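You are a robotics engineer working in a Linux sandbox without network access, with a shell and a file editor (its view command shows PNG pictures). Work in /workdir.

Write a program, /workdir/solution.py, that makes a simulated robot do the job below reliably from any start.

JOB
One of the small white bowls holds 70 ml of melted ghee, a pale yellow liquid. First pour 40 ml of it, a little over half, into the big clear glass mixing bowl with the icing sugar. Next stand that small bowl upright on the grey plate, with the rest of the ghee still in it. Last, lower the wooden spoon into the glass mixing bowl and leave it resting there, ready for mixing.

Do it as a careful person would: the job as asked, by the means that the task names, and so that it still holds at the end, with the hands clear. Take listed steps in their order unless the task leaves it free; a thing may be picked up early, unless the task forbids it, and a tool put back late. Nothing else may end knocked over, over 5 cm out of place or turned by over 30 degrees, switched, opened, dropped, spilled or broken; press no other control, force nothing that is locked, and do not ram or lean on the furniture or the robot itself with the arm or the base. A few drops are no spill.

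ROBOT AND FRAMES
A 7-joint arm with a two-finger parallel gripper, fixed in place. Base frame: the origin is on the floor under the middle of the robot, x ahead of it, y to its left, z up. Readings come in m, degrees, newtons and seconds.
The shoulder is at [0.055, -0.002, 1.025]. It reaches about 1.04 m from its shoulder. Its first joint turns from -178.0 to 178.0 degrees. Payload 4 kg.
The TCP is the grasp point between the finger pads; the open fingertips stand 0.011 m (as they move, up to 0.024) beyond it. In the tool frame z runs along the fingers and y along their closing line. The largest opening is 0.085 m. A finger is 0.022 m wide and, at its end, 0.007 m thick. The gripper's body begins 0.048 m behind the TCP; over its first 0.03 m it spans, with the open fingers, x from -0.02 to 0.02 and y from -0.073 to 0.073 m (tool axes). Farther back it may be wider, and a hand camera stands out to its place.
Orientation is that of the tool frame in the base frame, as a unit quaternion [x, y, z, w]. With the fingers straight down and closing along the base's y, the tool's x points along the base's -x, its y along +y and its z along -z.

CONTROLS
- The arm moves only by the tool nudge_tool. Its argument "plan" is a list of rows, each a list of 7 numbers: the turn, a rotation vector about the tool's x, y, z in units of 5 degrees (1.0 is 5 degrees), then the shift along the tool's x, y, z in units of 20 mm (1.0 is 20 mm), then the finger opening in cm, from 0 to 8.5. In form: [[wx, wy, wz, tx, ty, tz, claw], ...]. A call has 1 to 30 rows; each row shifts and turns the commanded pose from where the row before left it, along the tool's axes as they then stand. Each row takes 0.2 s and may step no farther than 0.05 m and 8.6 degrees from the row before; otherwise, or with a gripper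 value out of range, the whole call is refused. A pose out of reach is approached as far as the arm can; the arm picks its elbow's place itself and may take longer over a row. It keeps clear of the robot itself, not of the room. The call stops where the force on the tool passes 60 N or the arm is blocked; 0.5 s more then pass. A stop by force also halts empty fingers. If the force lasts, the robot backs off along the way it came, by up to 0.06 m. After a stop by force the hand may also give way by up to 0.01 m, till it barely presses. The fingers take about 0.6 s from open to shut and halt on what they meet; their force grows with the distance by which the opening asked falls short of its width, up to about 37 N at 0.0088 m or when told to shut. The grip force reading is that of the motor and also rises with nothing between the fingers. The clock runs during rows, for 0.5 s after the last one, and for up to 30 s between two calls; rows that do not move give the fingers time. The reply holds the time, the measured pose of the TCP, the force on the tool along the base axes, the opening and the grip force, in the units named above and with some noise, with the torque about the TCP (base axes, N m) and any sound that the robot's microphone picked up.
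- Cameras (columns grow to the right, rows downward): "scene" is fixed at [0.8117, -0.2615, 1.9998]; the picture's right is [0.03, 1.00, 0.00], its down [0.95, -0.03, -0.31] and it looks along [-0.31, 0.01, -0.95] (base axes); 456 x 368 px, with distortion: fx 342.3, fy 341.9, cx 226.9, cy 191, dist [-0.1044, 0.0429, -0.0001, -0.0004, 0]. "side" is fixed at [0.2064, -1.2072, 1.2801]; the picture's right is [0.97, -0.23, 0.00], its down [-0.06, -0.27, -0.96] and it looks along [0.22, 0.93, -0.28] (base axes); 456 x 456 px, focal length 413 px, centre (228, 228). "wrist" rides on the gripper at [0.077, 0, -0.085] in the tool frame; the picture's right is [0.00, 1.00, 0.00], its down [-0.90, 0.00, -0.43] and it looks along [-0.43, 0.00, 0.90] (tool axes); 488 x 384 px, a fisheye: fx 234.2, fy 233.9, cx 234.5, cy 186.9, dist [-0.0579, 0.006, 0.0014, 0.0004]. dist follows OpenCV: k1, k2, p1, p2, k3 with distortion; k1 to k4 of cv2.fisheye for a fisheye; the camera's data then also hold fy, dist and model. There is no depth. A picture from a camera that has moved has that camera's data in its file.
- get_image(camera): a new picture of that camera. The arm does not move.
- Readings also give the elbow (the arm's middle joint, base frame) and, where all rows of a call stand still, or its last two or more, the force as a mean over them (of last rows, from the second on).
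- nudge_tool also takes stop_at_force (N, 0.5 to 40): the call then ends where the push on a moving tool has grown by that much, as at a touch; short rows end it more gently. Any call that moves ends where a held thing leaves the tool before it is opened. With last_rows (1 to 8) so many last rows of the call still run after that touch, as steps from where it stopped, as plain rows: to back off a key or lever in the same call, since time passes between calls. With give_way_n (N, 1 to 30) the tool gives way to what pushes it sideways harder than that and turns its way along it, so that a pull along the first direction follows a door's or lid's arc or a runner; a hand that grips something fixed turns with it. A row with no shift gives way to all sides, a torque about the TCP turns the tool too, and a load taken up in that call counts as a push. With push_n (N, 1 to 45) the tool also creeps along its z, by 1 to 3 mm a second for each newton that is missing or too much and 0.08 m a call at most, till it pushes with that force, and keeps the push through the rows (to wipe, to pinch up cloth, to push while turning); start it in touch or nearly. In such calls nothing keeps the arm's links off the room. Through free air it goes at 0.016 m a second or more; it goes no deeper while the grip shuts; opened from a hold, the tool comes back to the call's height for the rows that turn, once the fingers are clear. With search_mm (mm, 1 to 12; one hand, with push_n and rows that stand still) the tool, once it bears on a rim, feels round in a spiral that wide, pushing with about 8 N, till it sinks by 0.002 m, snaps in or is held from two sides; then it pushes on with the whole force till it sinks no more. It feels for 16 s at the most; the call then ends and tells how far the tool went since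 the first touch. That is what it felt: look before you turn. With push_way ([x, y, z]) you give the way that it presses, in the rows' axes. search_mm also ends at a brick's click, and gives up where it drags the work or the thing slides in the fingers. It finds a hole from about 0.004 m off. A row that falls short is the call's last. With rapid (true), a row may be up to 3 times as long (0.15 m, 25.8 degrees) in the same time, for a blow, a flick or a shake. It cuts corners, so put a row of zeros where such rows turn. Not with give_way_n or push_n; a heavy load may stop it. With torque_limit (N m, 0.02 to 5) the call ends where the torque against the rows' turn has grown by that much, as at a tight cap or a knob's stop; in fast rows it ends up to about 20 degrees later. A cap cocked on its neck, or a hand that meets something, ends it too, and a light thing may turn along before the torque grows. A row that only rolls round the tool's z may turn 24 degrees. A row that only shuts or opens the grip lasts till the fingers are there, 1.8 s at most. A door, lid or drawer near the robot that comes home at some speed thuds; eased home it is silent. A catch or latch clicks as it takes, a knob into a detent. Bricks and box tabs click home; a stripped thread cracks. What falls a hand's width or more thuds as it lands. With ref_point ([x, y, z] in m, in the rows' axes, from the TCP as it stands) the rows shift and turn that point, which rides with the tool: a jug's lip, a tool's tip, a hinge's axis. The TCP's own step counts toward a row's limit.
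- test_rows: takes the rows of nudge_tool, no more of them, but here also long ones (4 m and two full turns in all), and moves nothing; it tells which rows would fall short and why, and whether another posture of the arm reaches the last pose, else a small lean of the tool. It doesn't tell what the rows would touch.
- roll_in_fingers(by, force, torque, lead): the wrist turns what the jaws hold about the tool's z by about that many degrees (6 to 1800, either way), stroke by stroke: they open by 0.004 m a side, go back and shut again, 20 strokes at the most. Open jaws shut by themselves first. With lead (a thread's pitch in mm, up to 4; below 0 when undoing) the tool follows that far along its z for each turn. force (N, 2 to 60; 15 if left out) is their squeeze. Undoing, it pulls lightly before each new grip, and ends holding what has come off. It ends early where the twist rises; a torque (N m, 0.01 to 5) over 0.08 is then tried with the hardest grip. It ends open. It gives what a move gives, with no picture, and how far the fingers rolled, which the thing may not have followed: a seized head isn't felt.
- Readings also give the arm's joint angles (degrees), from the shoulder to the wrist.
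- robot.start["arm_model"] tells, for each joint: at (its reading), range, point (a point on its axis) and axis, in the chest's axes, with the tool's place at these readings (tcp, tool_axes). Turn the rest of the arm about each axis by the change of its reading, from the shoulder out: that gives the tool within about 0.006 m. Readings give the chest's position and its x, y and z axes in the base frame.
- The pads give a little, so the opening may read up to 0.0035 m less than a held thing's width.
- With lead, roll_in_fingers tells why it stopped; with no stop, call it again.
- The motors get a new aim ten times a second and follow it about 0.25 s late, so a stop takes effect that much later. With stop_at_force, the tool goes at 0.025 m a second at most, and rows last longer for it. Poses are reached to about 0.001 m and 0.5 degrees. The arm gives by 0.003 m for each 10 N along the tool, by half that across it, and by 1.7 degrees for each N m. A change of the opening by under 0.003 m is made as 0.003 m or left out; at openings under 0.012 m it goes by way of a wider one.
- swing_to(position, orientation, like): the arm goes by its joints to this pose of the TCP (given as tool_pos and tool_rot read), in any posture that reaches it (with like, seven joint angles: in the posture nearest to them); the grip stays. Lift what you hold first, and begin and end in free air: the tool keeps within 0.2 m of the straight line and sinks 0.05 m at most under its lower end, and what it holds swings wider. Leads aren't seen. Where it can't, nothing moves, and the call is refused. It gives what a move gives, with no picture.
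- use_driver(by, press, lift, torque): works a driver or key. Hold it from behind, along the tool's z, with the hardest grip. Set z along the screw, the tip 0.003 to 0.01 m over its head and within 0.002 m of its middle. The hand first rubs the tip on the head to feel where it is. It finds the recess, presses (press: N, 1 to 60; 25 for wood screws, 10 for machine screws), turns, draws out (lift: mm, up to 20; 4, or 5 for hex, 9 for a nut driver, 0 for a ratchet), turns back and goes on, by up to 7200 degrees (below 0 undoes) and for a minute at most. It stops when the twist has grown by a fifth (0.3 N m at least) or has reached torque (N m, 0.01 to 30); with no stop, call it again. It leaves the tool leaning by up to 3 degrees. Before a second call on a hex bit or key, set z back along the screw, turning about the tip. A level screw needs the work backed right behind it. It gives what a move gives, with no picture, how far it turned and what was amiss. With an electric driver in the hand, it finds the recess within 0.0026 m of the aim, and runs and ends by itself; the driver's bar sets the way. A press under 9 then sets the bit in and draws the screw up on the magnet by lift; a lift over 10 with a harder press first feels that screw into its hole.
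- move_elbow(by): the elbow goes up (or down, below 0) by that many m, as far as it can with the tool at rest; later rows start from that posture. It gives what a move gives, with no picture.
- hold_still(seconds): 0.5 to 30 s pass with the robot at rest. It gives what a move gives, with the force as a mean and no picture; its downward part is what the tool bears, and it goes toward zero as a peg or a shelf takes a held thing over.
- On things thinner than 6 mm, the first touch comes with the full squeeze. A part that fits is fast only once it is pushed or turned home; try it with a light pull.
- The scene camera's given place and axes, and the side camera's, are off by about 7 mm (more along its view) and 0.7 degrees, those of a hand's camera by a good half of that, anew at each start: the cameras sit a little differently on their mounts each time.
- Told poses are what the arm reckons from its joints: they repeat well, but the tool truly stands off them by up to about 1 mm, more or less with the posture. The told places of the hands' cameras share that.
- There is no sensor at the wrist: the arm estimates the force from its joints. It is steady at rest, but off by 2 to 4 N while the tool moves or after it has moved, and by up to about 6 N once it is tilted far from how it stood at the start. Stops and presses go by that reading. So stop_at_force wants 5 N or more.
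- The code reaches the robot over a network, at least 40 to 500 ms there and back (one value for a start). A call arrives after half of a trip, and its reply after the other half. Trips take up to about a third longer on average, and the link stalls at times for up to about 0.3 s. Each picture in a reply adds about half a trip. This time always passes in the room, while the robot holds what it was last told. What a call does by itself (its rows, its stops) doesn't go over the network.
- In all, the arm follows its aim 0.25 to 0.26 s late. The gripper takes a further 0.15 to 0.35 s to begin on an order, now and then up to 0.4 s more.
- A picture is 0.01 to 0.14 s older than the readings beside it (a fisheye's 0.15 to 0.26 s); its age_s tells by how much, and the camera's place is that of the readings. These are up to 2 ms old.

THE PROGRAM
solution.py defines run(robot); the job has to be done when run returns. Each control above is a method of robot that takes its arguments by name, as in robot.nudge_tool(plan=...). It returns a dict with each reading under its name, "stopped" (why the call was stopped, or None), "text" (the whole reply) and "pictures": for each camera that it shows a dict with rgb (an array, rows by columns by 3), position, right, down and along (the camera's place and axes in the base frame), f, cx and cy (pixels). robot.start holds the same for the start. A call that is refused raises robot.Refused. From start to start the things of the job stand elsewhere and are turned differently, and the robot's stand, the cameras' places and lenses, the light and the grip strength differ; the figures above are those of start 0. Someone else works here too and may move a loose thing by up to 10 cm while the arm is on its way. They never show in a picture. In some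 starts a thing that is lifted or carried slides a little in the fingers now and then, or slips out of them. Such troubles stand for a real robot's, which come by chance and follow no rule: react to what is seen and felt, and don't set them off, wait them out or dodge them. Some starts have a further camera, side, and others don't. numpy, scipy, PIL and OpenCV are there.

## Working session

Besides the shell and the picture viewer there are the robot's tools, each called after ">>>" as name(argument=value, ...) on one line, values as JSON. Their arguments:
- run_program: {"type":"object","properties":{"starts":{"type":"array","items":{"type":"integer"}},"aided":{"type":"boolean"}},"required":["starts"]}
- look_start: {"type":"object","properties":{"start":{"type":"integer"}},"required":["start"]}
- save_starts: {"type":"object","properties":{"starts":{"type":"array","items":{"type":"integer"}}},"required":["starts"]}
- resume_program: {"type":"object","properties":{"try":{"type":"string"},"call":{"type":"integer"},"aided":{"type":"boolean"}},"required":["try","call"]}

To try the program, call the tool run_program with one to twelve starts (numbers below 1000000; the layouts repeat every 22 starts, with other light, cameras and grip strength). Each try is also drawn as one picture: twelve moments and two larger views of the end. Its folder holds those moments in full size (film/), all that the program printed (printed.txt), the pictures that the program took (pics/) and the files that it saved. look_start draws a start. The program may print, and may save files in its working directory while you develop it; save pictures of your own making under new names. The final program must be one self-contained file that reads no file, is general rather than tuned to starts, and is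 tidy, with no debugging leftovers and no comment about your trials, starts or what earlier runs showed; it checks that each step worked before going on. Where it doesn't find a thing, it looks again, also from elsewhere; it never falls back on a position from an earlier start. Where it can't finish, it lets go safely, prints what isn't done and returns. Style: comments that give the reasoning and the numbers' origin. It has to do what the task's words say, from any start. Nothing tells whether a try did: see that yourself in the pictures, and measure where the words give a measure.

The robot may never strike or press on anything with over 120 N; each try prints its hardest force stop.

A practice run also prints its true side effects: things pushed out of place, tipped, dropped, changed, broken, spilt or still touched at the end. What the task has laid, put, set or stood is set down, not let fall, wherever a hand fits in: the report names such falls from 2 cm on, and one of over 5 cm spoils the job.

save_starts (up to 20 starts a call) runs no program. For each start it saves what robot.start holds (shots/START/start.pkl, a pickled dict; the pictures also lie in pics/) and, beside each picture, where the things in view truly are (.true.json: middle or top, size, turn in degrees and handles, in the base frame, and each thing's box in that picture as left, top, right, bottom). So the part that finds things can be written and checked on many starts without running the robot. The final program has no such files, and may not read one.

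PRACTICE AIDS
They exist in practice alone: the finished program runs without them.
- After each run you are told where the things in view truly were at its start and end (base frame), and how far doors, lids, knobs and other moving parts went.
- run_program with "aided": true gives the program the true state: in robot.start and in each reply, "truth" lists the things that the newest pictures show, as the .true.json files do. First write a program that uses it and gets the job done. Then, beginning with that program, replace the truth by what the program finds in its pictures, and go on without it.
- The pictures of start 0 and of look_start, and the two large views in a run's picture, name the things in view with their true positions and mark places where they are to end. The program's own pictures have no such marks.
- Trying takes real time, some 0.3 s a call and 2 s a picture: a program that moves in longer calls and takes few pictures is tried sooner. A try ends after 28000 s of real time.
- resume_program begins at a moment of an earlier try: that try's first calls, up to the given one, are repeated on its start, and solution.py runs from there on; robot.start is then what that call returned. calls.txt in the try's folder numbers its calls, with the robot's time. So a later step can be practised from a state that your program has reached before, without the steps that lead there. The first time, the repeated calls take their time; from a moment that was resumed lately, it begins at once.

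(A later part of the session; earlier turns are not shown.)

```bash
cd /workdir && cat src/b_vision.py src/d_arm.py
```

```text
# ---------------------------------------------------------------- pictures

def sample(image, pixels, order=1, mode="nearest"):
    return map_coordinates(image, [pixels[..., 1], pixels[..., 0]], order=order, mode=mode)


class View:
    """One picture with its camera. `shift` corrects the camera's place, in its own axes."""

    def __init__(self, picture, shift=(0, 0, 0)):
        self.rgb = np.asarray(picture["rgb"], np.float32)
        axes = np.column_stack([picture["right"], picture["down"], picture["along"]])
        self.R = Rotation.from_matrix(axes).as_matrix()
        self.place = np.array(picture["position"], float) + self.R @ shift
        self.focal = np.array([picture["f"], picture.get("fy", picture["f"])])
        self.middle = np.array([picture["cx"], picture["cy"]])
        self.dist = np.array(picture.get("dist", np.zeros(5)), float)
        self.fisheye = picture.get("model") == "fisheye"
        # The corners of a fisheye's picture are black.
        lit = cv2.blur(self.rgb.max(axis=2), (3, 3)) > (8 if self.fisheye else -1)
        self.usable = cv2.erode(lit.astype(np.uint8), np.ones((9, 9), np.uint8))

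    def project(self, points):
        x, y, z = np.moveaxis((np.asarray(points, float) - self.place) @ self.R, -1, 0)
        if self.fisheye:
            r = np.hypot(x, y) + 1e-12
            t = np.minimum(np.arctan2(r, z), 1.6)
            gain = t * np.polyval([*self.dist[3::-1], 1], t * t) / r
            u, v = x * gain, y * gain
        else:
            k1, k2, p1, p2, k3 = self.dist
            x, y = (np.clip(c / np.maximum(z, 1e-3), -1.5, 1.5) for c in (x, y))
            rr = x * x + y * y
            gain = np.polyval([k3, k2, k1, 1], rr)
            u = x * gain + 2 * p1 * x * y + p2 * (rr + 2 * x * x)
            v = y * gain + 2 * p2 * x * y + p1 * (rr + 2 * y * y)
        return np.stack([u, v], -1) * self.focal + self.middle

    def hide(self, points, margin=4):
        """Leave out the part of the picture that this convex body covers."""
        hull = cv2.convexHull(np.round(self.project(points)).astype(np.int32))
        cv2.fillConvexPoly(self.usable, hull, 0)
        cv2.polylines(self.usable, [hull], True, 0, 2 * margin)

    def sees(self, pixels):
        return sample(self.usable, pixels, order=0, mode="constant") > 0

    def balanced(self):
        """Colours as shares of the picture's own white, which takes out exposure and cast."""
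        colours = self.rgb[self.usable > 0][::7]
        plain = colours[colours.min(axis=1) >= 0.75 * colours.max(axis=1)]
        # The brightest fifth of the unsaturated pixels is the white worktop or crockery.
        level = plain.sum(axis=1)
        return self.rgb / plain[level >= np.percentile(level, 80)].mean(axis=0)


class Plan:
    """A picture redrawn as seen from straight above, true to scale for things at one height.

    It covers a square of `half_span` round `middle`, and a border for the thing's own size.
    """

    def __init__(self, view, height, middle, half_span, border, cell):
        self.cell, self.height = cell, height
        n = int((half_span + border) / cell)
        dy, dx = np.mgrid[-n:n + 1, -n:n + 1] * cell
        self.places = at_height(middle, height) + np.stack([dx, dy, np.zeros_like(dx)], -1)
        self.inside = np.maximum(np.abs(dx), np.abs(dy)) <= half_span
        pixels = view.project(self.places).astype(np.float32)
        self.seen = view.sees(pixels)
        self.rgb = cv2.remap(view.balanced(), pixels[..., 0], pixels[..., 1], cv2.INTER_LINEAR)

    def best(self, score):
        cell = np.unravel_index(np.argmax(np.where(self.inside, score, -1)), score.shape)
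        return Pose(self.places[cell]), float(score[cell])

    def band_mean(self, values, inner, outer, least_seen):
        """Per place, the mean of the seen values in a band round it; less if little is seen."""
        n = int(np.ceil(outer / self.cell))
        r = np.hypot(*np.mgrid[-n:n + 1, -n:n + 1]) * self.cell
        band = ((r >= inner) & (r <= outer)).astype(np.float32)
        total, seen = (cv2.filter2D(np.float32(v), -1, band / band.sum(), borderType=cv2.BORDER_CONSTANT)
                       for v in (values * self.seen, self.seen))
        return total / np.maximum(seen, least_seen)

    def ring_votes(self, radius, vote, least_seen):
        """Per place, the mean over a circle round it of vote(slope across, slope along).

        The slopes are those of the log colours, per cell, so shade doesn't weaken them.
        """
        smooth = cv2.GaussianBlur(np.log(self.rgb + 0.1), (0, 0), 0.8)
        dx, dy = (cv2.Sobel(smooth, cv2.CV_32F, *d) / 8 for d in ((1, 0), (0, 1)))
        seen = cv2.erode(self.seen.astype(np.float32), np.ones((3, 3), np.uint8))
        total, count = np.zeros_like(seen), np.zeros_like(seen)
        directions = spokes(48).astype(np.float32)
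        for nx, ny, _ in directions:
            votes = vote(dx * nx + dy * ny, dy * nx - dx * ny) * seen
            back = np.float32([[1, 0, -nx * radius / self.cell], [0, 1, -ny * radius / self.cell]])
            total += cv2.warpAffine(votes, back, seen.shape[::-1])
            count += cv2.warpAffine(seen, back, seen.shape[::-1])
        return total / np.maximum(count, least_seen * len(directions))


def nudged(expected, pivot, trials):
    """Origins and axes of the expected pose after each row's shift and turn about `pivot`."""
    turns = Rotation.from_rotvec(np.radians(trials[:, 3:6]) @ pivot.R.T).as_matrix()
    return pivot.p + trials[:, :3] @ pivot.R.T + turns @ (expected.p - pivot.p), turns @ expected.R


def best_trial(merits, spread, count):
    """Draw trials, keep the best, and draw again round those; once for each merit function."""
    random = np.random.default_rng(0)
    trials = random.normal(size=(3 * count, len(spread)))       # in units of the spread
    for merit in merits:
        # Of two that match equally, the one nearer the expected pose wins.
        order = np.argsort(0.004 * (trials ** 2).sum(axis=1) - merit(trials * spread))
        best = trials[order[:count // 30]]
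        scatter = 0.5 * np.cov(best.T) + 0.05 ** 2 * np.eye(len(spread))
        drawn = np.repeat(best, 30, axis=0)
        trials = np.vstack([best, drawn + random.multivariate_normal(0 * best[0], scatter, len(drawn))])
    return best[0] * spread


# Each finder searches a square round `middle` and returns its best pose with a score from
# 0 to about 1.

def find_mixing_bowl(view, middle, half_span):
    """The glass rim is a thin ring of streaks of either sign, with white sugar under it."""
    rim, floor = (Plan(view, z, middle, half_span, MIXING_RADIUS, 0.004) for z in (MIXING_RIM, COUNTER + 0.03))

    def streak(across, along):
        return np.clip((np.abs(across).max(axis=2) - 3 * np.abs(along).max(axis=2)) / 0.025 - 0.2, 0, 1)

    # The sugar may be hidden, so only what is seen not to be white counts against a place.
    other = floor.rgb.min(axis=2) < np.maximum(0.55, 0.8 * floor.rgb.max(axis=2))
    sugar = np.clip((1 - floor.band_mean(other, 0, 0.06, 1.0)) / 0.6, 0, 1)
    return rim.best(rim.ring_votes(MIXING_RADIUS, streak, 0.4) * sugar)


def find_plate(view, middle, half_span):
    """An even grey disc, darker than the worktop all round."""
    plan = Plan(view, PLATE_RIM, middle, half_span, PLATE_RADIUS, 0.004)

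    def brighter_outside(across, along):
        return np.clip((across.mean(axis=2) - 2 * np.abs(along.mean(axis=2))) / 0.03, 0, 1)

    top, low = plan.rgb.max(axis=2), plan.rgb.min(axis=2)
    grey = (low > 0.82 * top) & (top > 0.3) & (top < 0.85)
    edge = plan.ring_votes(PLATE_RADIUS, brighter_outside, 0.4)
    return plan.best(edge * plan.band_mean(grey, 0.06, 0.09, 0.25))


def find_ghee(view, middle, half_span):
    """A dull yellow disc ringed with white. The pose is that of the bowl on the worktop.

    Ghee takes out over half of the blue and some of the rest; the flours in the ramekins
    are brighter and paler, the pistachios greener, the dark worktop has no white round it.
    """
    plan = Plan(view, COUNTER + BOWL_HEIGHT - 0.025, middle, half_span, 0.05, 0.003)
    red, green, blue = np.moveaxis(plan.rgb + 0.02, -1, 0)
    yellowness, redness = np.log(green / blue), np.log(red / green)
    ghee = (np.clip((yellowness - 0.15) / 0.4, 0, 1) * np.clip((0.85 - green) / 0.25, 0, 1)
            * np.clip(2 - np.abs(redness - 0.09) / 0.1, 0, 1))
    white = (np.abs(yellowness) < 0.2) & (np.abs(redness) < 0.2) & (green > 0.4)
    pose, score = plan.best(plan.band_mean(ghee, 0, 0.027, 0.7) * plan.band_mean(white, 0.039, 0.047, 0.7))
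    return pose + UP * 0.025, score


def woodness(rgb):
    """Near 1 for the spoon's orange, under half for granite and floor, 0 for red or yellow."""
    red, green, blue = np.moveaxis(rgb, -1, 0)
    warm = np.clip(np.minimum(red - green, green - blue) / 0.16, 0, 1)
    return warm * np.clip((0.55 - (green - blue)) / 0.15, 0, 1)


class SpoonModel:
    """Rates poses of the spoon: wood within its outline and none beside it."""

    def __init__(self, view):
        self.view, self.wood = view, cv2.GaussianBlur(woodness(view.balanced()), (0, 0), 0.6)
        x, y = np.mgrid[-0.165:0.166:0.006, -0.039:0.04:0.003].reshape(2, -1)
        on = self.covers(x, y, 0)
        used = on | self.covers(x, y, 0.015) & ~self.covers(x, y, 0.003)
        self.on, self.head = on[used], x[used] > 0.07
        # The edge of the hollow head stands 0.006 above the handle's axis.
        self.points = np.column_stack([x[used], y[used], 0.002 + 0.004 * self.head])

    @staticmethod
    def covers(x, y, grow):
        middle, length, width = SPOON_HEAD
        handle = (np.abs(y) < SPOON_HANDLE_RADIUS + grow) & (x >= -SPOON_HALF - grow) & (x <= middle)
        return handle | (np.hypot((x - middle) / (length + grow), y / (width + grow)) <= 1)

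    def scores(self, origins, axes, least_seen=(0.7, 0.7)):
        """`least_seen`: the shares of head and handle that should show; 0 leaves one out."""
        pixels = self.view.project(origins[:, None] + self.points @ axes.transpose(0, 2, 1))
        seen = self.view.sees(pixels)
        wood = sample(self.wood, pixels) * seen

        def mean(part, least):
            return wood[:, part].sum(axis=1) / np.maximum(seen[:, part].sum(axis=1), least * part.sum())

        ends = [mean(self.on & end, least) - mean(~self.on & end, least / 2)
                for end, least in zip((self.head, ~self.head), least_seen) if least]
        return np.prod(np.maximum(ends, 0), axis=0) ** (1 / len(ends))

    def fit(self, expected, pivot, spread):
        """The best pose near the expected one, judged by the parts that the hand leaves in view."""
        seen = self.view.sees(self.view.project(expected.points(self.points)))
        shares = [seen[self.on & end].mean() for end in (self.head, ~self.head)]
        least_seen = [0.8 * share * (share > least) for share, least in zip(shares, (0.4, 0.1))]
        if not any(least_seen):
            return expected, 0.0

        def merit(trials):
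            return self.scores(*nudged(expected, pivot, trials), least_seen)

        best = best_trial([merit] * 5, np.array(spread), 300)[None]
        origins, axes = nudged(expected, pivot, best)
        return Pose(origins[0], axes[0]), float(merit(best)[0])


def find_spoon(view, middle, half_span):
    """The head is a blob of wood; from each of the best blobs the handle is tried all round."""
    plan = Plan(view, COUNTER + 0.012, middle, half_span + SPOON_HEAD[0], 0.05, 0.003)
    wood, model = woodness(plan.rgb), SpoonModel(view)
    blobs = plan.band_mean(wood, 0, 0.02, 0.5) - plan.band_mean(wood, 0.038, 0.048, 0.5)
    axes = np.array([turn(UP, yaw) for yaw in range(0, 360, 2)])
    found = []
    for _ in range(10):
        head = plan.best(blobs)[0].p
        blobs[np.linalg.norm(plan.places - head, axis=2) < 0.025] = -1
        origins = at_height(head, COUNTER + SPOON_HANDLE_RADIUS) - SPOON_HEAD[0] * axes[:, :, 0]
        scores = model.scores(origins, axes)
        found.append((scores.max(), Pose(origins[scores.argmax()], axes[scores.argmax()])))
    rough = max(found, key=lambda f: f[0])[1]
    pose, _ = model.fit(rough, rough, [0.006, 0.003, 0, 0, 0, 1.5])
    return pose, float(model.scores(pose.p[None], pose.R[None])[0])


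# `sure` is the score from which a finding is believed.
Thing = namedtuple("Thing", "name find sure")
GHEE = Thing("bowl of ghee", find_ghee, 0.5)
MIXING_BOWL = Thing("mixing bowl", find_mixing_bowl, 0.45)
PLATE = Thing("plate", find_plate, 0.55)
SPOON = Thing("wooden spoon", find_spoon, 0.42)


# ---------------------------------------------------------------- the arm

# From robot.start["arm_model"]: the links from shoulder to elbow, wrist and TCP.
SHOULDER = np.array([0.060, 0.0, 1.025])
UPPER_ARM, FOREARM, HAND = 0.4208, 0.3143, 0.3095
# How far the wrist may be from the shoulder; both leave room to the elbow's stops.
WRIST_NEAREST, WRIST_FARTHEST = 0.30, 0.712
FINGERTIP, FINGER_HALF_WIDTH = 0.024, 0.011     # of the shut fingers, from the TCP
CLEAR_HEIGHT = 1.10     # a swing from here stays 0.05 over the mixing bowl, the tallest thing


class Trouble(Exception):
    """A step did not go as it should."""


def outward(p):
    return unit(at_height(p - SHOULDER, 0))


def pose_at(joints):
    q1, q2, q3, q4, q5, q6, q7 = joints
    upper = turn(UP, q1) @ turn(Y, q2)
    fore = upper @ turn(UP, -q3) @ turn(Y, q4)
    hand = fore @ turn(UP, -q5) @ turn(Y, q6) @ turn(UP, 180 - q7)
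    return Pose(SHOULDER + UPPER_ARM * upper[:, 2] + FOREARM * fore[:, 2] + HAND * hand[:, 2], hand)


def joints_for(pose):
    """The joint angles for this pose with the elbow up, or None if it is out of easy reach."""
    wrist = pose.p - HAND * pose.R[:, 2] - SHOULDER
    span = np.linalg.norm(wrist)
    if not WRIST_NEAREST <= span <= WRIST_FARTHEST + 1e-6 or np.hypot(*wrist[:2]) < 0.17:
        return None

    def corner(a, b, opposite):
        return np.degrees(np.arccos((a * a + b * b - opposite * opposite) / (2 * a * b)))

    q1 = bearing(wrist)
    q2 = angle_between(wrist, UP) - corner(UPPER_ARM, span, FOREARM)
    q4 = 180 - corner(UPPER_ARM, FOREARM, span)
    hand = (turn(UP, q1) @ turn(Y, q2 + q4)).T @ pose.R
    q5 = (90 - bearing(hand[:, 2])) % 180 - 90
    bent = turn(UP, q5) @ hand
    q6 = np.degrees(np.arctan2(bent[0, 2], bent[2, 2]))
    q7 = wrapped(180 - bearing((turn(Y, -q6) @ bent)[:, 0]))
    return np.array([q1, q2, 0, q4, q5, q6, q7]) if abs(q6) < 112 and abs(q7) < 165 else None


def reachable(*poses):
    return all(joints_for(pose) is not None for pose in poses)


def drawn_in(pose):
    """The pose, shifted toward the robot as far as its reach asks."""
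    wrist = pose.p - HAND * pose.R[:, 2]
    room = np.sqrt(max(WRIST_FARTHEST ** 2 - (wrist[2] - SHOULDER[2]) ** 2, 0))
    return pose + outward(wrist) * min(room - apart(wrist, SHOULDER), 0)


def viewpoint(target, distance, rolls=(0,)):
    """Poses that point the fingers at the target, which then shows just over their tips.

    They look aslant if they can: from straight above, the ghee mirrors the ceiling light.
    """
    out = outward(target)
    for lean in (35, 45, 25, 15, 5, -5, -15, -25):
        sight = np.sin(np.radians(lean)) * out - np.cos(np.radians(lean)) * UP
        poses = [Pose(target - distance * sight, axes_from(sight, out) @ turn(UP, roll)) for roll in rolls]
        if reachable(*poses):
            return poses
    raise Trouble("a place to be looked at is out of reach")


def hand_parts(opening):
    """The gripper as convex parts (corner points, tool frame), traced from its pictures."""
    half = opening / 2
    tip = FINGERTIP - 0.013 * (opening / 0.085) ** 2        # the fingers draw back as they open

    def part(half_width, outline):
        return np.array([[x, y, z] for x in (-half_width, half_width) for y, z in outline])

    parts = [part(0.022, [(-0.035, -0.048), (0.035, -0.048), (-0.04, -0.08), (0.04, -0.08)])]
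    pad = [(half, tip), (half + 0.007, tip), (half + 0.012, tip - 0.012),
           (half + 0.012, tip - 0.040), (half, tip - 0.040)]
    links = [(half, tip - 0.040), (half + 0.029, tip - 0.047), (0.062, -0.066), (0.062, -0.08), (0.0, -0.08)]
    for side in (-1, 1):
        parts.append(part(FINGER_HALF_WIDTH, [(side * y, z) for y, z in pad]))
        parts.append(part(0.015, [(side * y, z) for y, z in links]))
    return parts


class Arm:
    """The robot's controls in terms of poses, with its latest readings."""

    def __init__(self, robot):
        self.robot = robot
        self.note(robot.start)
        self.opening = min(self.width, 0.085)       # as last ordered
        self.camera_shift = np.zeros(3)

    def note(self, reply):
        self.pose = Pose(reply["tool_pos"], Rotation.from_quat(reply["tool_rot"]).as_matrix())
        self.joints, self.width = np.array(reply["joint angles"]), reply["width"]
        return reply

    def follow(self, path, step=0.04, turn_step=7.0, touch=None):
        """Go through these poses, with at most this shift and turn in each row of 0.2 s.

        With `touch` (N) the move may end on contact; returns whether it did.
        """
        poses, last = [], self.pose
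        for goal in path:
            rows = max(np.linalg.norm(goal.p - last.p) / step,
                       np.degrees(np.linalg.norm(last.rotvec_to(goal))) / turn_step)
            poses += [last.toward(goal, share) for share in np.linspace(0, 1, int(rows) + 2)[1:]]
            last = goal
        options = {"stop_at_force": touch} if touch else {}
        for first in range(0, len(poses), 30):
            batch = [self.pose] + poses[first:first + 30]
            plan = [[*np.degrees(a.rotvec_to(b)) / 5, *a.R.T @ (b.p - a.p) / 0.02, self.opening * 100]
                    for a, b in zip(batch, batch[1:])]
            stopped = self.note(self.robot.nudge_tool(plan=np.array(plan).tolist(), **options))["stopped"]
            if stopped and touch and "force" in stopped:
                return True
            if stopped:
                raise Trouble(stopped)
            self.check_arrival(batch[-1])
        return False

    def check_arrival(self, goal):
        if np.linalg.norm(goal.p - self.pose.p) > 0.008 or np.linalg.norm(self.pose.rotvec_to(goal)) > 0.05:
            raise Trouble("the arm fell short of a pose")

    def set_opening(self, opening):
        self.opening = opening
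        self.note(self.robot.nudge_tool(plan=[[0, 0, 0, 0, 0, 0, opening * 100]]))

    def wait(self, seconds):
        self.note(self.robot.hold_still(seconds=seconds))

    def rise(self, height=CLEAR_HEIGHT):
        if self.pose.p[2] < height - 0.002:
            heights = np.linspace(self.pose.p[2], height, 4)[1:]
            self.follow([drawn_in(Pose(at_height(self.pose.p, z), self.pose.R)) for z in heights])

    def swing(self, goal):
        """With an empty hand: up, across by the joints, and down to the goal."""
        self.rise()
        above = drawn_in(Pose(at_height(goal.p, max(goal.p[2], CLEAR_HEIGHT)), goal.R))
        joints = joints_for(above)
        if joints is None:
            raise Trouble("a pose is out of reach")
        self.note(self.robot.swing_to(position=above.p.tolist(), like=joints.tolist(),
                                      orientation=Rotation.from_matrix(above.R).as_quat().tolist()))
        self.check_arrival(above)
        if above.p[2] > goal.p[2]:
            self.follow([goal])

    def glide(self, goal):
        """Like a swing, but in rows, so that a held thing never sinks below the straight way."""
        joints = joints_for(goal)
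        if joints is None:
            raise Trouble("a pose is out of reach")
        change, start = joints - self.joints, self.pose.p[2]
        path = []
        for share in np.linspace(0, 1, int(np.abs(change).max() / 4) + 2)[1:-1]:
            pose = pose_at(self.joints + share * change)
            path.append(pose + UP * max(start + share * (goal.p[2] - start) - pose.p[2], 0))
        self.follow(path + [goal], turn_step=8.0)

    def hand_view(self):
        view = View(self.robot.get_image(camera="wrist")["pictures"]["wrist"], self.camera_shift)
        for part in hand_parts(self.width):
            view.hide(self.pose.points(part))
        return view

    def scene_view(self):
        return View(self.robot.get_image(camera="scene")["pictures"]["scene"])
```

```bash
cd /workdir && cat src/e_plans.py; cat build.sh; ls dev; ls runs; cat runs/010_start3/printed.txt; cat runs/010_start23/printed.txt; ls runs/010_start3/pics | grep png
```

```text
# ---------------------------------------------------------------- plans for the small bowl

CARRY_HEIGHT = 1.06     # of the rim: the foot then clears the mixing bowl by 0.027
LIP_HEIGHT = 1.01       # while pouring: 0.033 over the mixing bowl's rim
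PINCH_OPENING = 0.024   # 0.009 to each side of the wall, and narrow enough between neighbours
BOWL_BODY = np.vstack([0.049 * spokes(24), 0.03 * spokes(12) - UP * BOWL_HEIGHT])


def pinch_pose(bowl, lean, depth):
    """The tool on the wall of the standing bowl, with the lower finger corner this deep.

    The pads lie flat on the flared wall. In that plane the fingers lean by `lean`, and the
    place on the rim is the one where this lean points away from the robot, for reach.
    """
    flare, lean = np.radians([BOWL_FLARE, lean])
    round_rim = turn(UP, bearing(outward(bowl.p)) + 180 - np.degrees(np.arctan2(np.tan(lean), np.sin(flare))))
    radial, along = round_rim[:, 0], -round_rim[:, 1]
    down = -np.sin(flare) * radial - np.cos(flare) * UP
    corner = FINGERTIP * np.cos(lean) + FINGER_HALF_WIDTH * np.sin(lean)
    # Set back by 0.0065, the part of the pads that overlaps the wall is centred on the spot.
    place = bowl.p + BOWL_WALL_RADIUS * radial + (depth - corner) * down - 0.0065 * along
    return Pose(place, axes_from(np.cos(lean) * down + np.sin(lean) * along, along))


def bowl_in_hand(tool, bowl):
    """The bowl in the tool frame, with its x pointing from the fingers to the lip."""
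    return tool.inverse() @ Pose(bowl.p, axes_from(bowl.R[:, 2], tool.R[:, 1]))


def overlap(held):
    """How far below the rim the lower finger corner lies."""
    corners = [[x, 0, FINGERTIP] for x in (-FINGER_HALF_WIDTH, FINGER_HALF_WIDTH)]
    return -held.inverse().points(corners)[:, 2].min()


def level(place, yaw):
    """The level bowl; yaw 0 has its lip pointing away from the robot."""
    return Pose(place, turn(UP, bearing(outward(place)) + yaw))


def yaw_of(bowl):
    return wrapped(bearing(bowl.R[:, 0]) - bearing(outward(bowl.p)))


def tipped(ready, tilt):
    """The bowl tipped from its level pose `ready`; the lip only sinks, till it is low."""
    lip = at_height(ready.p + BOWL_WALL_RADIUS * ready.R[:, 0], np.interp(tilt, [0, 35], [ready.p[2], LIP_HEIGHT]))
    axes = ready.R @ turn(Y, tilt)
    return Pose(lip - BOWL_WALL_RADIUS * axes[:, 0], axes)


def lifted(bowl, held):
    """The bowl at carrying height over its place, or as near to that as the arm reaches."""
    return drawn_in(Pose(at_height(bowl.p, CARRY_HEIGHT), bowl.R) @ held.inverse()) @ held


def plan_pour(held, mixing, most_inward=0.07):
    """The level pose to pour from: the lip over the middle, or as near to it as reach allows."""
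    out = outward(mixing.p)
    for inward, yaw in itertools.product(np.arange(0, most_inward + 0.001, 0.005), (-80, -70, -90, -60, -100)):
        axes = turn(UP, bearing(out) + yaw)
        # The stream lands about 0.01 beyond the lip.
        ready = Pose(at_height(mixing.p, CARRY_HEIGHT) - inward * out - (BOWL_WALL_RADIUS + 0.01) * axes[:, 0], axes)
        if reachable(*(tipped(ready, tilt) @ held.inverse() for tilt in (0, 20, 40, 62))):
            return ready
    return None


def plan_stand(held, place):
    """The bowl standing with its rim at this place; near the robot the hand must turn aside."""
    for yaw in sorted(range(-180, 40, 10), key=lambda a: abs(a + 72)):
        bowl = level(place, yaw)
        if reachable((bowl + UP * -0.01) @ held.inverse(), lifted(bowl, held) @ held.inverse()):
            return bowl
    return None


def plan_pinch(bowl, depth, mixing, next_place):
    """The most upright pinch that reaches, for that one holds best against the bowl's weight."""
    for lean in range(22, 50, 3):
        tool = pinch_pose(bowl, lean, depth)
        held = bowl_in_hand(tool, bowl)
        raised = lifted(tool @ held, held)
        if (reachable(tool, tool + UP * 0.05, raised @ held.inverse()) and apart(raised.p, bowl.p) < 0.04
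                and apart(raised.p, mixing.p) > min(apart(bowl.p, mixing.p) - 0.002, MIXING_RADIUS + 0.075)
                and (next_place != MIXING_BOWL or plan_pour(held, mixing, 0.045))):
            return tool
    raise Trouble("the bowl of ghee or the mixing bowl is out of reach")


def arc(start, goal, spacing):
    """Level poses of the bowl on a way round the robot, which keeps it in reach."""
    ends = np.array([[apart(b.p, SHOULDER), bearing(outward(b.p)), b.p[2], yaw_of(b)] for b in (start, goal)])
    ends[1, 3] = ends[0, 3] + wrapped(ends[1, 3] - ends[0, 3])
    radius, swept, _, turned = ends[0, 0], *np.abs(ends[1] - ends[0])[1:]
    length = max(np.linalg.norm(goal.p - start.p), np.radians(swept) * radius, turned * 0.006)
    return [level(at_height(SHOULDER + r * heading(a), z), yaw)
            for r, a, z, yaw in np.linspace(*ends, int(length / spacing) + 2)[1:]]


# ---------------------------------------------------------------- plans for the spoon

SPOON_OPENING = 0.035
SPOON_CARRY_HEIGHT = 1.10       # of its lowest point: 0.12 over the mixing bowl
# At rest in the mixing bowl the head lies on the glass and the handle on the rim: the spoon
# then slopes by 29 degrees, with its middle 0.052 off the bowl's axis. Let go steeper, it slides.
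REST_SLOPE, REST_OFFSET, REST_HEIGHT = 29.0, 0.052, 0.940
SPOON_ENDS = np.array([[-SPOON_HALF, 0, 0], [SPOON_HALF, 0, 0]])
# Outermost points of the hand camera, of the box opposite it and of the wrist (tool frame).
HAND_BULK = np.array([[x, y, z] for x, ys, zs in ((0.098, (-0.02, 0.02), (-0.077, -0.107)),
                                                  (-0.054, (-0.025, 0.025), (-0.077, -0.112)),
                                                  (0.0, (-0.04, 0.04), (-0.12, -0.16)))
                      for y in ys for z in zs])


def spoon_grip(along, lean, flipped):
    """The tool in the lying spoon's frame: fingers leaning toward the head by `lean`."""
    z = turn(Y, -lean) @ -UP
    lean = np.radians(lean)
    corner = FINGERTIP * np.cos(lean) + FINGER_HALF_WIDTH * abs(np.sin(lean))
    # The fingertips stay 0.0015 over the worktop, with the handle through their last 0.008.
    place = at_height(along * X - 0.016 * z, corner + 0.0015 - SPOON_HANDLE_RADIUS)
    return Pose(place, axes_from(z, -X if flipped else X))


def resting(mixing, side, roll):
    """The spoon at rest, its handle `side` degrees round from pointing away from the robot."""
    toward_handle = bearing(outward(mixing.p)) + side
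    return Pose(at_height(mixing.p + REST_OFFSET * heading(toward_handle), REST_HEIGHT),
                turn(UP, toward_handle + 180) @ turn(Y, REST_SLOPE) @ turn(X, roll))


def spoon_aloft(tool, held, height):
    """The tool raised till the spoon's lowest point is at this height, and within reach."""
    return drawn_in(tool + UP * (height - (tool @ held).points(SPOON_ENDS)[:, 2].min()))


def clears_glass(tool, mixing):
    """Whether the hand keeps 0.01 off the glass and over the sugar, which is 0.925 high."""
    points = tool.points(np.vstack([HAND_BULK, *hand_parts(SPOON_OPENING)[::2]]))
    radius = np.linalg.norm(points[:, :2] - mixing.p[:2], axis=1)
    wall = np.interp(points[:, 2], MIXING_WALL[1:, 1], MIXING_WALL[1:, 0])
    return np.all(((points[:, 2] > MIXING_RIM + 0.01) | (radius < wall - 0.01)) & (points[:, 2] > 0.935))


def plan_rest(held, mixing):
    """The best way to lay the spoon in with this grip, as (awkwardness, spoon pose), or None.

    The handle sticks out by 0.045, so it is kept from pointing at the wall behind the bowl.
    """
    ways = itertools.product(range(60, 301, 15), range(-40, 41, 10))
    for awkward, side, roll in sorted(((roll / 20) ** 2 + ((side - 180) / 90) ** 4, side, roll) for side, roll in ways):
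        spoon = resting(mixing, side, roll)
        tool = spoon @ held.inverse()
        entry = spoon_aloft(tool, held, MIXING_RIM + 0.025)
        if (reachable(tool, tool + UP * 0.03, entry, spoon_aloft(tool, held, SPOON_CARRY_HEIGHT))
                and apart(entry.p, tool.p) < 0.07 and clears_glass(tool, mixing)):
            return awkward, spoon, side, roll
    return None


def plan_spoon_grip(spoon, mixing):
    """The grip that reaches both the spoon and the mixing bowl most easily.

    Best is a slight pen grip near the middle, with the camera on the side of the head.
    """
    grips = itertools.product(np.arange(-0.075, 0.041, 0.02), range(-45, 46, 5), (False, True))
    best = (np.inf, None)
    for awkward, *grip in sorted((((a + 0.035) / 0.04) ** 2 + ((lean - 10) / 25) ** 2 + 3 * flip, a, lean, flip)
                                 for a, lean, flip in grips):
        if awkward >= best[0]:
            break
        held = spoon_grip(*grip).inverse()
        tool = spoon @ held.inverse()
        if (reachable(tool, tool + UP * 0.07, drawn_in(tool + UP * 0.16), spoon_aloft(tool, held, SPOON_CARRY_HEIGHT))
                and tool.points(HAND_BULK)[:, 2].min() > COUNTER + 0.04 and (rest := plan_rest(held, mixing))):
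            best = min(best, (awkward + rest[0], tool), key=lambda b: b[0])
    if best[1] is None:
        raise Trouble("the spoon can't be brought to the mixing bowl within the arm's reach")
    return best[1]


#!/bin/sh
cd /workdir; cat src/a_base.py src/b_vision.py src/c_bowl.py src/d_arm.py src/e_plans.py src/f_job.py > solution.py
[ -n "$1" ] && cat "$1" >> solution.py
python3 -c "import ast;ast.parse(open('solution.py').read())"
crop.py
e1.py
e2.py
e3.py
e4.py
e5.py
lib0.py
mont.py
prof.npy
t1.py
t2.py
t3.py
tb.py
tm.py
tp.py
tq.py
ts.py
tv.py
tw.py
003_start0
004_start0
005_start0
006_start0
006_start2
006_start6
006_start9
007_start0
007_start11
007_start22
008_start1
008_start11
008_start16
008_start2
008_start21
008_start9
010_start23
010_start3
#examine shift [ 2.31865282 -1.8311163  -1.85426349] ml [np.float64(69.76902292959363), np.float64(71.49538916254596)]
#bowl overlap 18.0 tilt 2.2 ml 70.9 score 1.00 w 0.0056 [-0.15898044 43.51789176 18.12846838]
#bowl overlap 13.4 tilt 4.2 ml 63.3 score 0.91 w 0.0056 [-0.9999141  40.7785464  19.49240426]
Could not yet pour 40 ml of ghee into the mixing bowl: the bowl is sliding out of the fingers.
#set down True gap -4.4
#examine shift [ 2.34380621 -2.41399219 -1.19627078] ml [np.float64(69.92099179025654), np.float64(71.62994620333258)]
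#bowl overlap 22.4 tilt 2.2 ml 66.3 score 0.99 w 0.0065 [ 1.50520813 40.46472692 13.34145013]
#bowl overlap 17.9 tilt 2.9 ml 69.3 score 0.98 w 0.0065 [ 0.43562141 41.95197391 17.59637728]
#bowl overlap 17.1 tilt 0.4 ml 69.8 score 1.00 w 0.0065 [ 0.1914125  42.0874101  18.25722337]
#bowl overlap 23.2 tilt 4.4 ml 65.8 score 1.00 w 0.0065 [ 1.42105531 40.84322009 13.59926273]
#bowl overlap 21.0 tilt 0.2 ml 64.5 score 1.00 w 0.0065 [ 0.05876792 41.22918507 15.75659686]
#bowl overlap 18.3 tilt 1.7 ml 39.0 score 0.99 w 0.0065 [-2.58383321e-02  4.13433051e+01  1.73991148e+01]
#tilt 47.9 aim 36.3 before 64.5 after 39.0 keep 30.6
#bowl overlap 21.0 tilt 2.0 ml 32.0 score 1.00 w 0.0065 [ 1.15500023 39.25054388 13.98731614]
Poured about 39 ml of ghee; 32 ml are left.
#bowl overlap 19.6 tilt 1.7 ml 37.3 score 1.00 w 0.0065 [ 0.74283259 40.61452227 15.90134771]
#bowl overlap 18.3 tilt 0.7 ml 36.9 score 1.00 w 0.0065 [ 0.64486079 41.32591055 16.91706128]
#bowl overlap 18.3 tilt 0.2 ml 35.9 score 1.00 w 0.0065 [ 0.93918587 40.58430375 16.7858603 ]
#bowl overlap 16.5 tilt 1.1 ml 38.7 score 0.99 w 0.0065 [ 0.45753559 42.32110713 18.8281311 ]
#bowl overlap 16.5 tilt 1.1 ml 35.3 score 1.00 w 0.0065 [ 0.25001691 41.09225166 17.88313701]
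#set down False gap -5.7
The small bowl stands on the plate with about 39 ml of ghee.
#spoon hover 0.68 7.1
#spoon held 0.72 [-5.89919891 -0.84299101 -2.12136367] [ 3.34010521e-17  2.55835113e+00 -4.49172731e-01] w 0.0115
#spoon held 0.49 [-0.97821296 -1.56132829  0.35483698] [-2.62478068e-16 -1.15647758e+00  4.21247034e-01] w 0.0115
#mixing moved 6
#spoon down True [ 0.74379884 -3.27633815  2.11373056]
#spoon rest 0.74
The spoon rests in the mixing bowl.
#examine shift [0.85497194 3.01297927 5.94394531] ml [np.float64(68.89978605398268), np.float64(70.52000648215673)]
#bowl overlap 17.3 tilt 2.6 ml 70.1 score 0.99 w 0.0064 [-1.52307898 40.81638594 18.22482836]
#bowl overlap 18.4 tilt 1.8 ml 67.3 score 1.00 w 0.0064 [-1.95365081 40.9182593  17.34970253]
#bowl overlap 17.5 tilt 0.1 ml 70.0 score 1.00 w 0.0064 [-2.37763373 40.4581462  17.92969931]
#bowl overlap 17.4 tilt 1.0 ml 70.3 score 1.00 w 0.0064 [-3.15968747 41.34467042 17.60968118]
#bowl overlap 17.3 tilt 0.5 ml 35.3 score 0.99 w 0.0064 [-2.75727307 40.32177641 17.53792665]
#tilt 47.8 aim 36.5 before 70.3 after 35.3 keep 29.7
#bowl overlap 16.7 tilt 0.4 ml 35.6 score 1.00 w 0.0064 [-3.30077468 40.83540527 17.69132539]
#bowl overlap 16.8 tilt 0.4 ml 29.9 score 0.98 w 0.0064 [-3.28587302 40.55112951 17.60940204]
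#tilt 50.1 aim 29.7 before 35.6 after 29.9 keep 29.7
#bowl overlap 16.1 tilt 0.3 ml 30.1 score 0.98 w 0.0064 [-2.86870125 40.37306478 18.21247725]
Poured about 40 ml of ghee; 30 ml are left.
#bowl overlap 16.3 tilt 0.6 ml 23.8 score 1.00 w 0.0064 [-3.59469506 40.87684648 17.89173556]
#bowl overlap 21.6 tilt 4.5 ml 28.5 score 1.00 w 0.0064 [-3.37347161 42.28592129 15.43144501]
#bowl overlap 23.7 tilt 0.5 ml 28.2 score 1.00 w 0.0064 [-2.50837821 42.1706644  13.93936563]
#bowl overlap 16.3 tilt 4.6 ml 28.8 score 0.99 w 0.0064 [-3.15786478 42.6344945  19.44510798]
#set down False gap -7.0
The small bowl stands on the plate with about 30 ml of ghee.
#spoon hover 0.74 3.8
#spoon held 0.73 [-5.33970893 -0.19310851 -3.31750135] [-1.24403865e-16  5.08630948e+00 -1.35294652e-01] w 0.012
#spoon held 0.74 [ 1.38413246  0.41292104 -2.07896787] [-1.54381538e-15  4.05966168e+00 -1.39581177e-01] w 0.012
#mixing moved 4
#spoon down True [-0.10034129 -1.08504764  2.6907032 ]
#spoon rest 0.78
The spoon rests in the mixing bowl.
000_scene.png
000_side.png
000_wrist.png
003_wrist.png
005_wrist.png
008_wrist.png
010_wrist.png
013_wrist.png
016_wrist.png
019_wrist.png
030_wrist.png
033_wrist.png
035_wrist.png
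038_wrist.png
040_wrist.png
044_wrist.png
046_wrist.png
049_wrist.png
051_wrist.png
054_wrist.png
062_wrist.png
064_wrist.png
068_wrist.png
070_wrist.png
073_wrist.png
075_wrist.png
077_wrist.png
085_wrist.png
086_wrist.png
089_wrist.png
092_wrist.png
093_scene.png
095_wrist.png
100_wrist.png
106_wrist.png
111_wrist.png
119_wrist.png
```

```bash
cd /workdir && cat dev/tb.py; cat dev/mont.py; cat runs/010_start3/pics/044_wrist.json; cat runs/010_start3/calls.txt | cut -c1-150 | head -90
```

```text
import sys,pickle,json,glob,time,re
exec(''.join(open(f'/workdir/src/{n}.py').read() for n in ('a_base','b_vision','c_bowl')))
np.set_printoptions(suppress=True,linewidth=200,precision=1)
def truth(rep):
    t=rep['truth']
    if isinstance(t,dict): t=t.get('things',t)
    return {x['name']:x for x in t}
ims=[]
rng=np.random.default_rng(1)
for f in sys.argv[2:]:
    d=pickle.load(open(f,'rb')); v=View(d['pictures']['wrist']); t=truth(d)['small bowl']
    n=f.split('/')[-1]; d['width']=0.032 if 'open' in n else 0.085 if re.match('[cwvb]\d',n) else 0.006
    tool=Pose(d['p'],d['R'])
    for part in hand_parts(d['width']): v.hide(tool.points(part),3)
    b=np.array(t['centre'])+UP*0.0275
    held=d['width']<0.012
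    e=Pose(b+rng.normal(size=3)*[.004,.004,.002]*(not held),np.eye(3))
    t0=time.time()
    if held: r=fit_bowl(v,e,float(sys.argv[1]),tool,[.006,.004,.006,1,6,1,.005])
    else: r=fit_bowl(v,e,float(sys.argv[1]),e,[.008,.008,.004,.1,.1,.1,.005])
    print(f[-28:].ljust(28),'cam off',v.R.T@(b-r.pose.p)*1000,'tilt %.1f (%d)'%(angle_between(r.pose.R[:,2],UP),t['tilt']),'ml %.1f score %.2f'%(r.ml,r.score),'%.1fs'%(time.time()-t0))
    m=BowlModel(v,r.pose,r.ml,tool); z=np.zeros((1,7))
    im=v.rgb.astype(np.uint8).copy(); im[v.usable==0]=im[v.usable==0]//2+np.array([0,0,60],np.uint8); S=2.5
    c=v.project(r.pose.p); x0,y0=int(c[0])-95,int(c[1])-95
    im=cv2.warpAffine(im,np.float32([[S,0,-x0*S],[0,S,-y0*S]]),(475,475),flags=cv2.INTER_CUBIC)
    for pts,sh in ((m.rim,m.rim_shows),(m.shore,m.shore_shows)):
        for q,ok in zip(v.project(pts(z)[0]),sh(z)[0]): cv2.circle(im,np.round((q-[x0,y0])*S).astype(int),1,(0,255,0) if ok else (255,0,0),-1)
    cv2.putText(im,f[-22:],(3,14),0,0.5,(0,255,0),1); ims.append(im[...,::-1])
ims=ims[:12]
while len(ims)%4: ims.append(np.zeros_like(ims[0]))
cv2.imwrite('/workdir/view/a.png',np.vstack([np.hstack(ims[i:i+4]) for i in range(0,len(ims),4)]))
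import sys,pickle,cv2,numpy as np
def load(f):
    if f.endswith('.png'): return cv2.imread(f)
    d=pickle.load(open(f,'rb')); return list(d['pictures'].values())[0]['rgb'][...,::-1].copy()
if __name__=='__main__':
    cols=int(sys.argv[1]); sc=float(sys.argv[2]); ims=[]
    for f in sys.argv[3:]:
        im=load(f); im=cv2.resize(im,None,fx=sc,fy=sc,interpolation=cv2.INTER_CUBIC); cv2.putText(im,f[-22:],(3,14),0,0.45,(0,255,0),1); ims.append(im)
    H=max(i.shape[0] for i in ims);W=max(i.shape[1] for i in ims)
    ims=[cv2.copyMakeBorder(i,0,H-i.shape[0],0,W-i.shape[1],0) for i in ims]
    while len(ims)%cols: ims.append(np.zeros_like(ims[0]))
    cv2.imwrite('/workdir/view/a.png',np.vstack([np.hstack(ims[i:i+cols]) for i in range(0,len(ims),cols)]))
{"position": [0.7409, 0.3732, 1.0379], "right": [0.77, -0.5966, 0.2264], "down": [-0.6218, -0.7811, 0.0565], "along": [0.1431, -0.1843, -0.9724], "f": 234.2, "cx": 234.5, "cy": 186.9, "fy": 233.9, "dist": [-0.0579, 0.006, 0.0014, 0.0004], "model": "fisheye", "age_s": 0.161}1 10.1 s swing_to
2 10.3 s get_image
3 12.7 s nudge_tool
4 12.9 s get_image
5 17.0 s nudge_tool
6 17.2 s get_image
7 20.7 s nudge_tool
8 20.9 s get_image
9 23.7 s nudge_tool
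10 23.9 s get_image
11 25.5 s nudge_tool
12 26.8 s nudge_tool
13 27.0 s get_image
14 29.0 s nudge_tool
15 29.2 s get_image
16 31.1 s nudge_tool
17 33.4 s nudge_tool
18 34.7 s nudge_tool
19 36.2 s nudge_tool
20 37.1 s nudge_tool
21 39.2 s nudge_tool
22 40.7 s nudge_tool
23 43.8 s swing_to
24 44.0 s get_image
25 46.5 s nudge_tool
26 46.7 s get_image
27 50.8 s nudge_tool
28 51.0 s get_image
29 54.5 s nudge_tool
30 54.7 s get_image
31 57.5 s nudge_tool
32 57.7 s get_image
33 59.4 s nudge_tool
34 60.5 s nudge_tool
35 60.7 s get_image
36 62.8 s nudge_tool
37 63.0 s get_image
38 65.7 s nudge_tool
39 65.9 s get_image
40 68.1 s nudge_tool
41 68.3 s get_image
42 70.8 s nudge_tool
43 71.0 s get_image
44 74.4 s nudge_tool
45 77.7 s nudge_tool
46 80.4 s hold_still
47 84.3 s nudge_tool
48 86.0 s hold_still
49 86.2 s get_image
50 87.5 s nudge_tool
51 87.7 s get_image
52 89.1 s nudge_tool
53 91.6 s nudge_tool
54 91.8 s get_image
55 94.7 s nudge_tool
56 94.9 s get_image
57 97.8 s nudge_tool
58 98.0 s get_image
59 100.5 s nudge_tool
60 100.7 s get_image
61 102.3 s nudge_tool
62 102.5 s get_image
63 104.2 s nudge_tool
64 105.9 s nudge_tool
65 107.6 s nudge_tool
66 109.1 s nudge_tool
67 110.8 s nudge_tool
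68 111.0 s get_image
69 111.5 s get_image
70 112.9 s nudge_tool
71 116.2 s swing_to
72 116.5 s get_image
73 118.9 s swing_to
74 119.1 s get_image
75 119.8 s get_image
76 123.5 s swing_to
77 123.7 s get_image
78 126.0 s nudge_tool
79 127.8 s swing_to
80 129.6 s nudge_tool
81 129.8 s get_image
82 131.2 s nudge_tool
83 132.6 s nudge_tool
84 133.9 s nudge_tool
85 135.2 s nudge_tool
86 135.4 s get_image
87 138.3 s nudge_tool
88 144.6 s nudge_tool
89 146.3 s nudge_tool
90 146.5 s get_image
```

```bash
cd /workdir && python3 dev/mont.py 3 1.0 runs/010_start3/pics/0{13,16,19,44,46,49,51,54,62}_wrist.png
```

```text
(no output)
```

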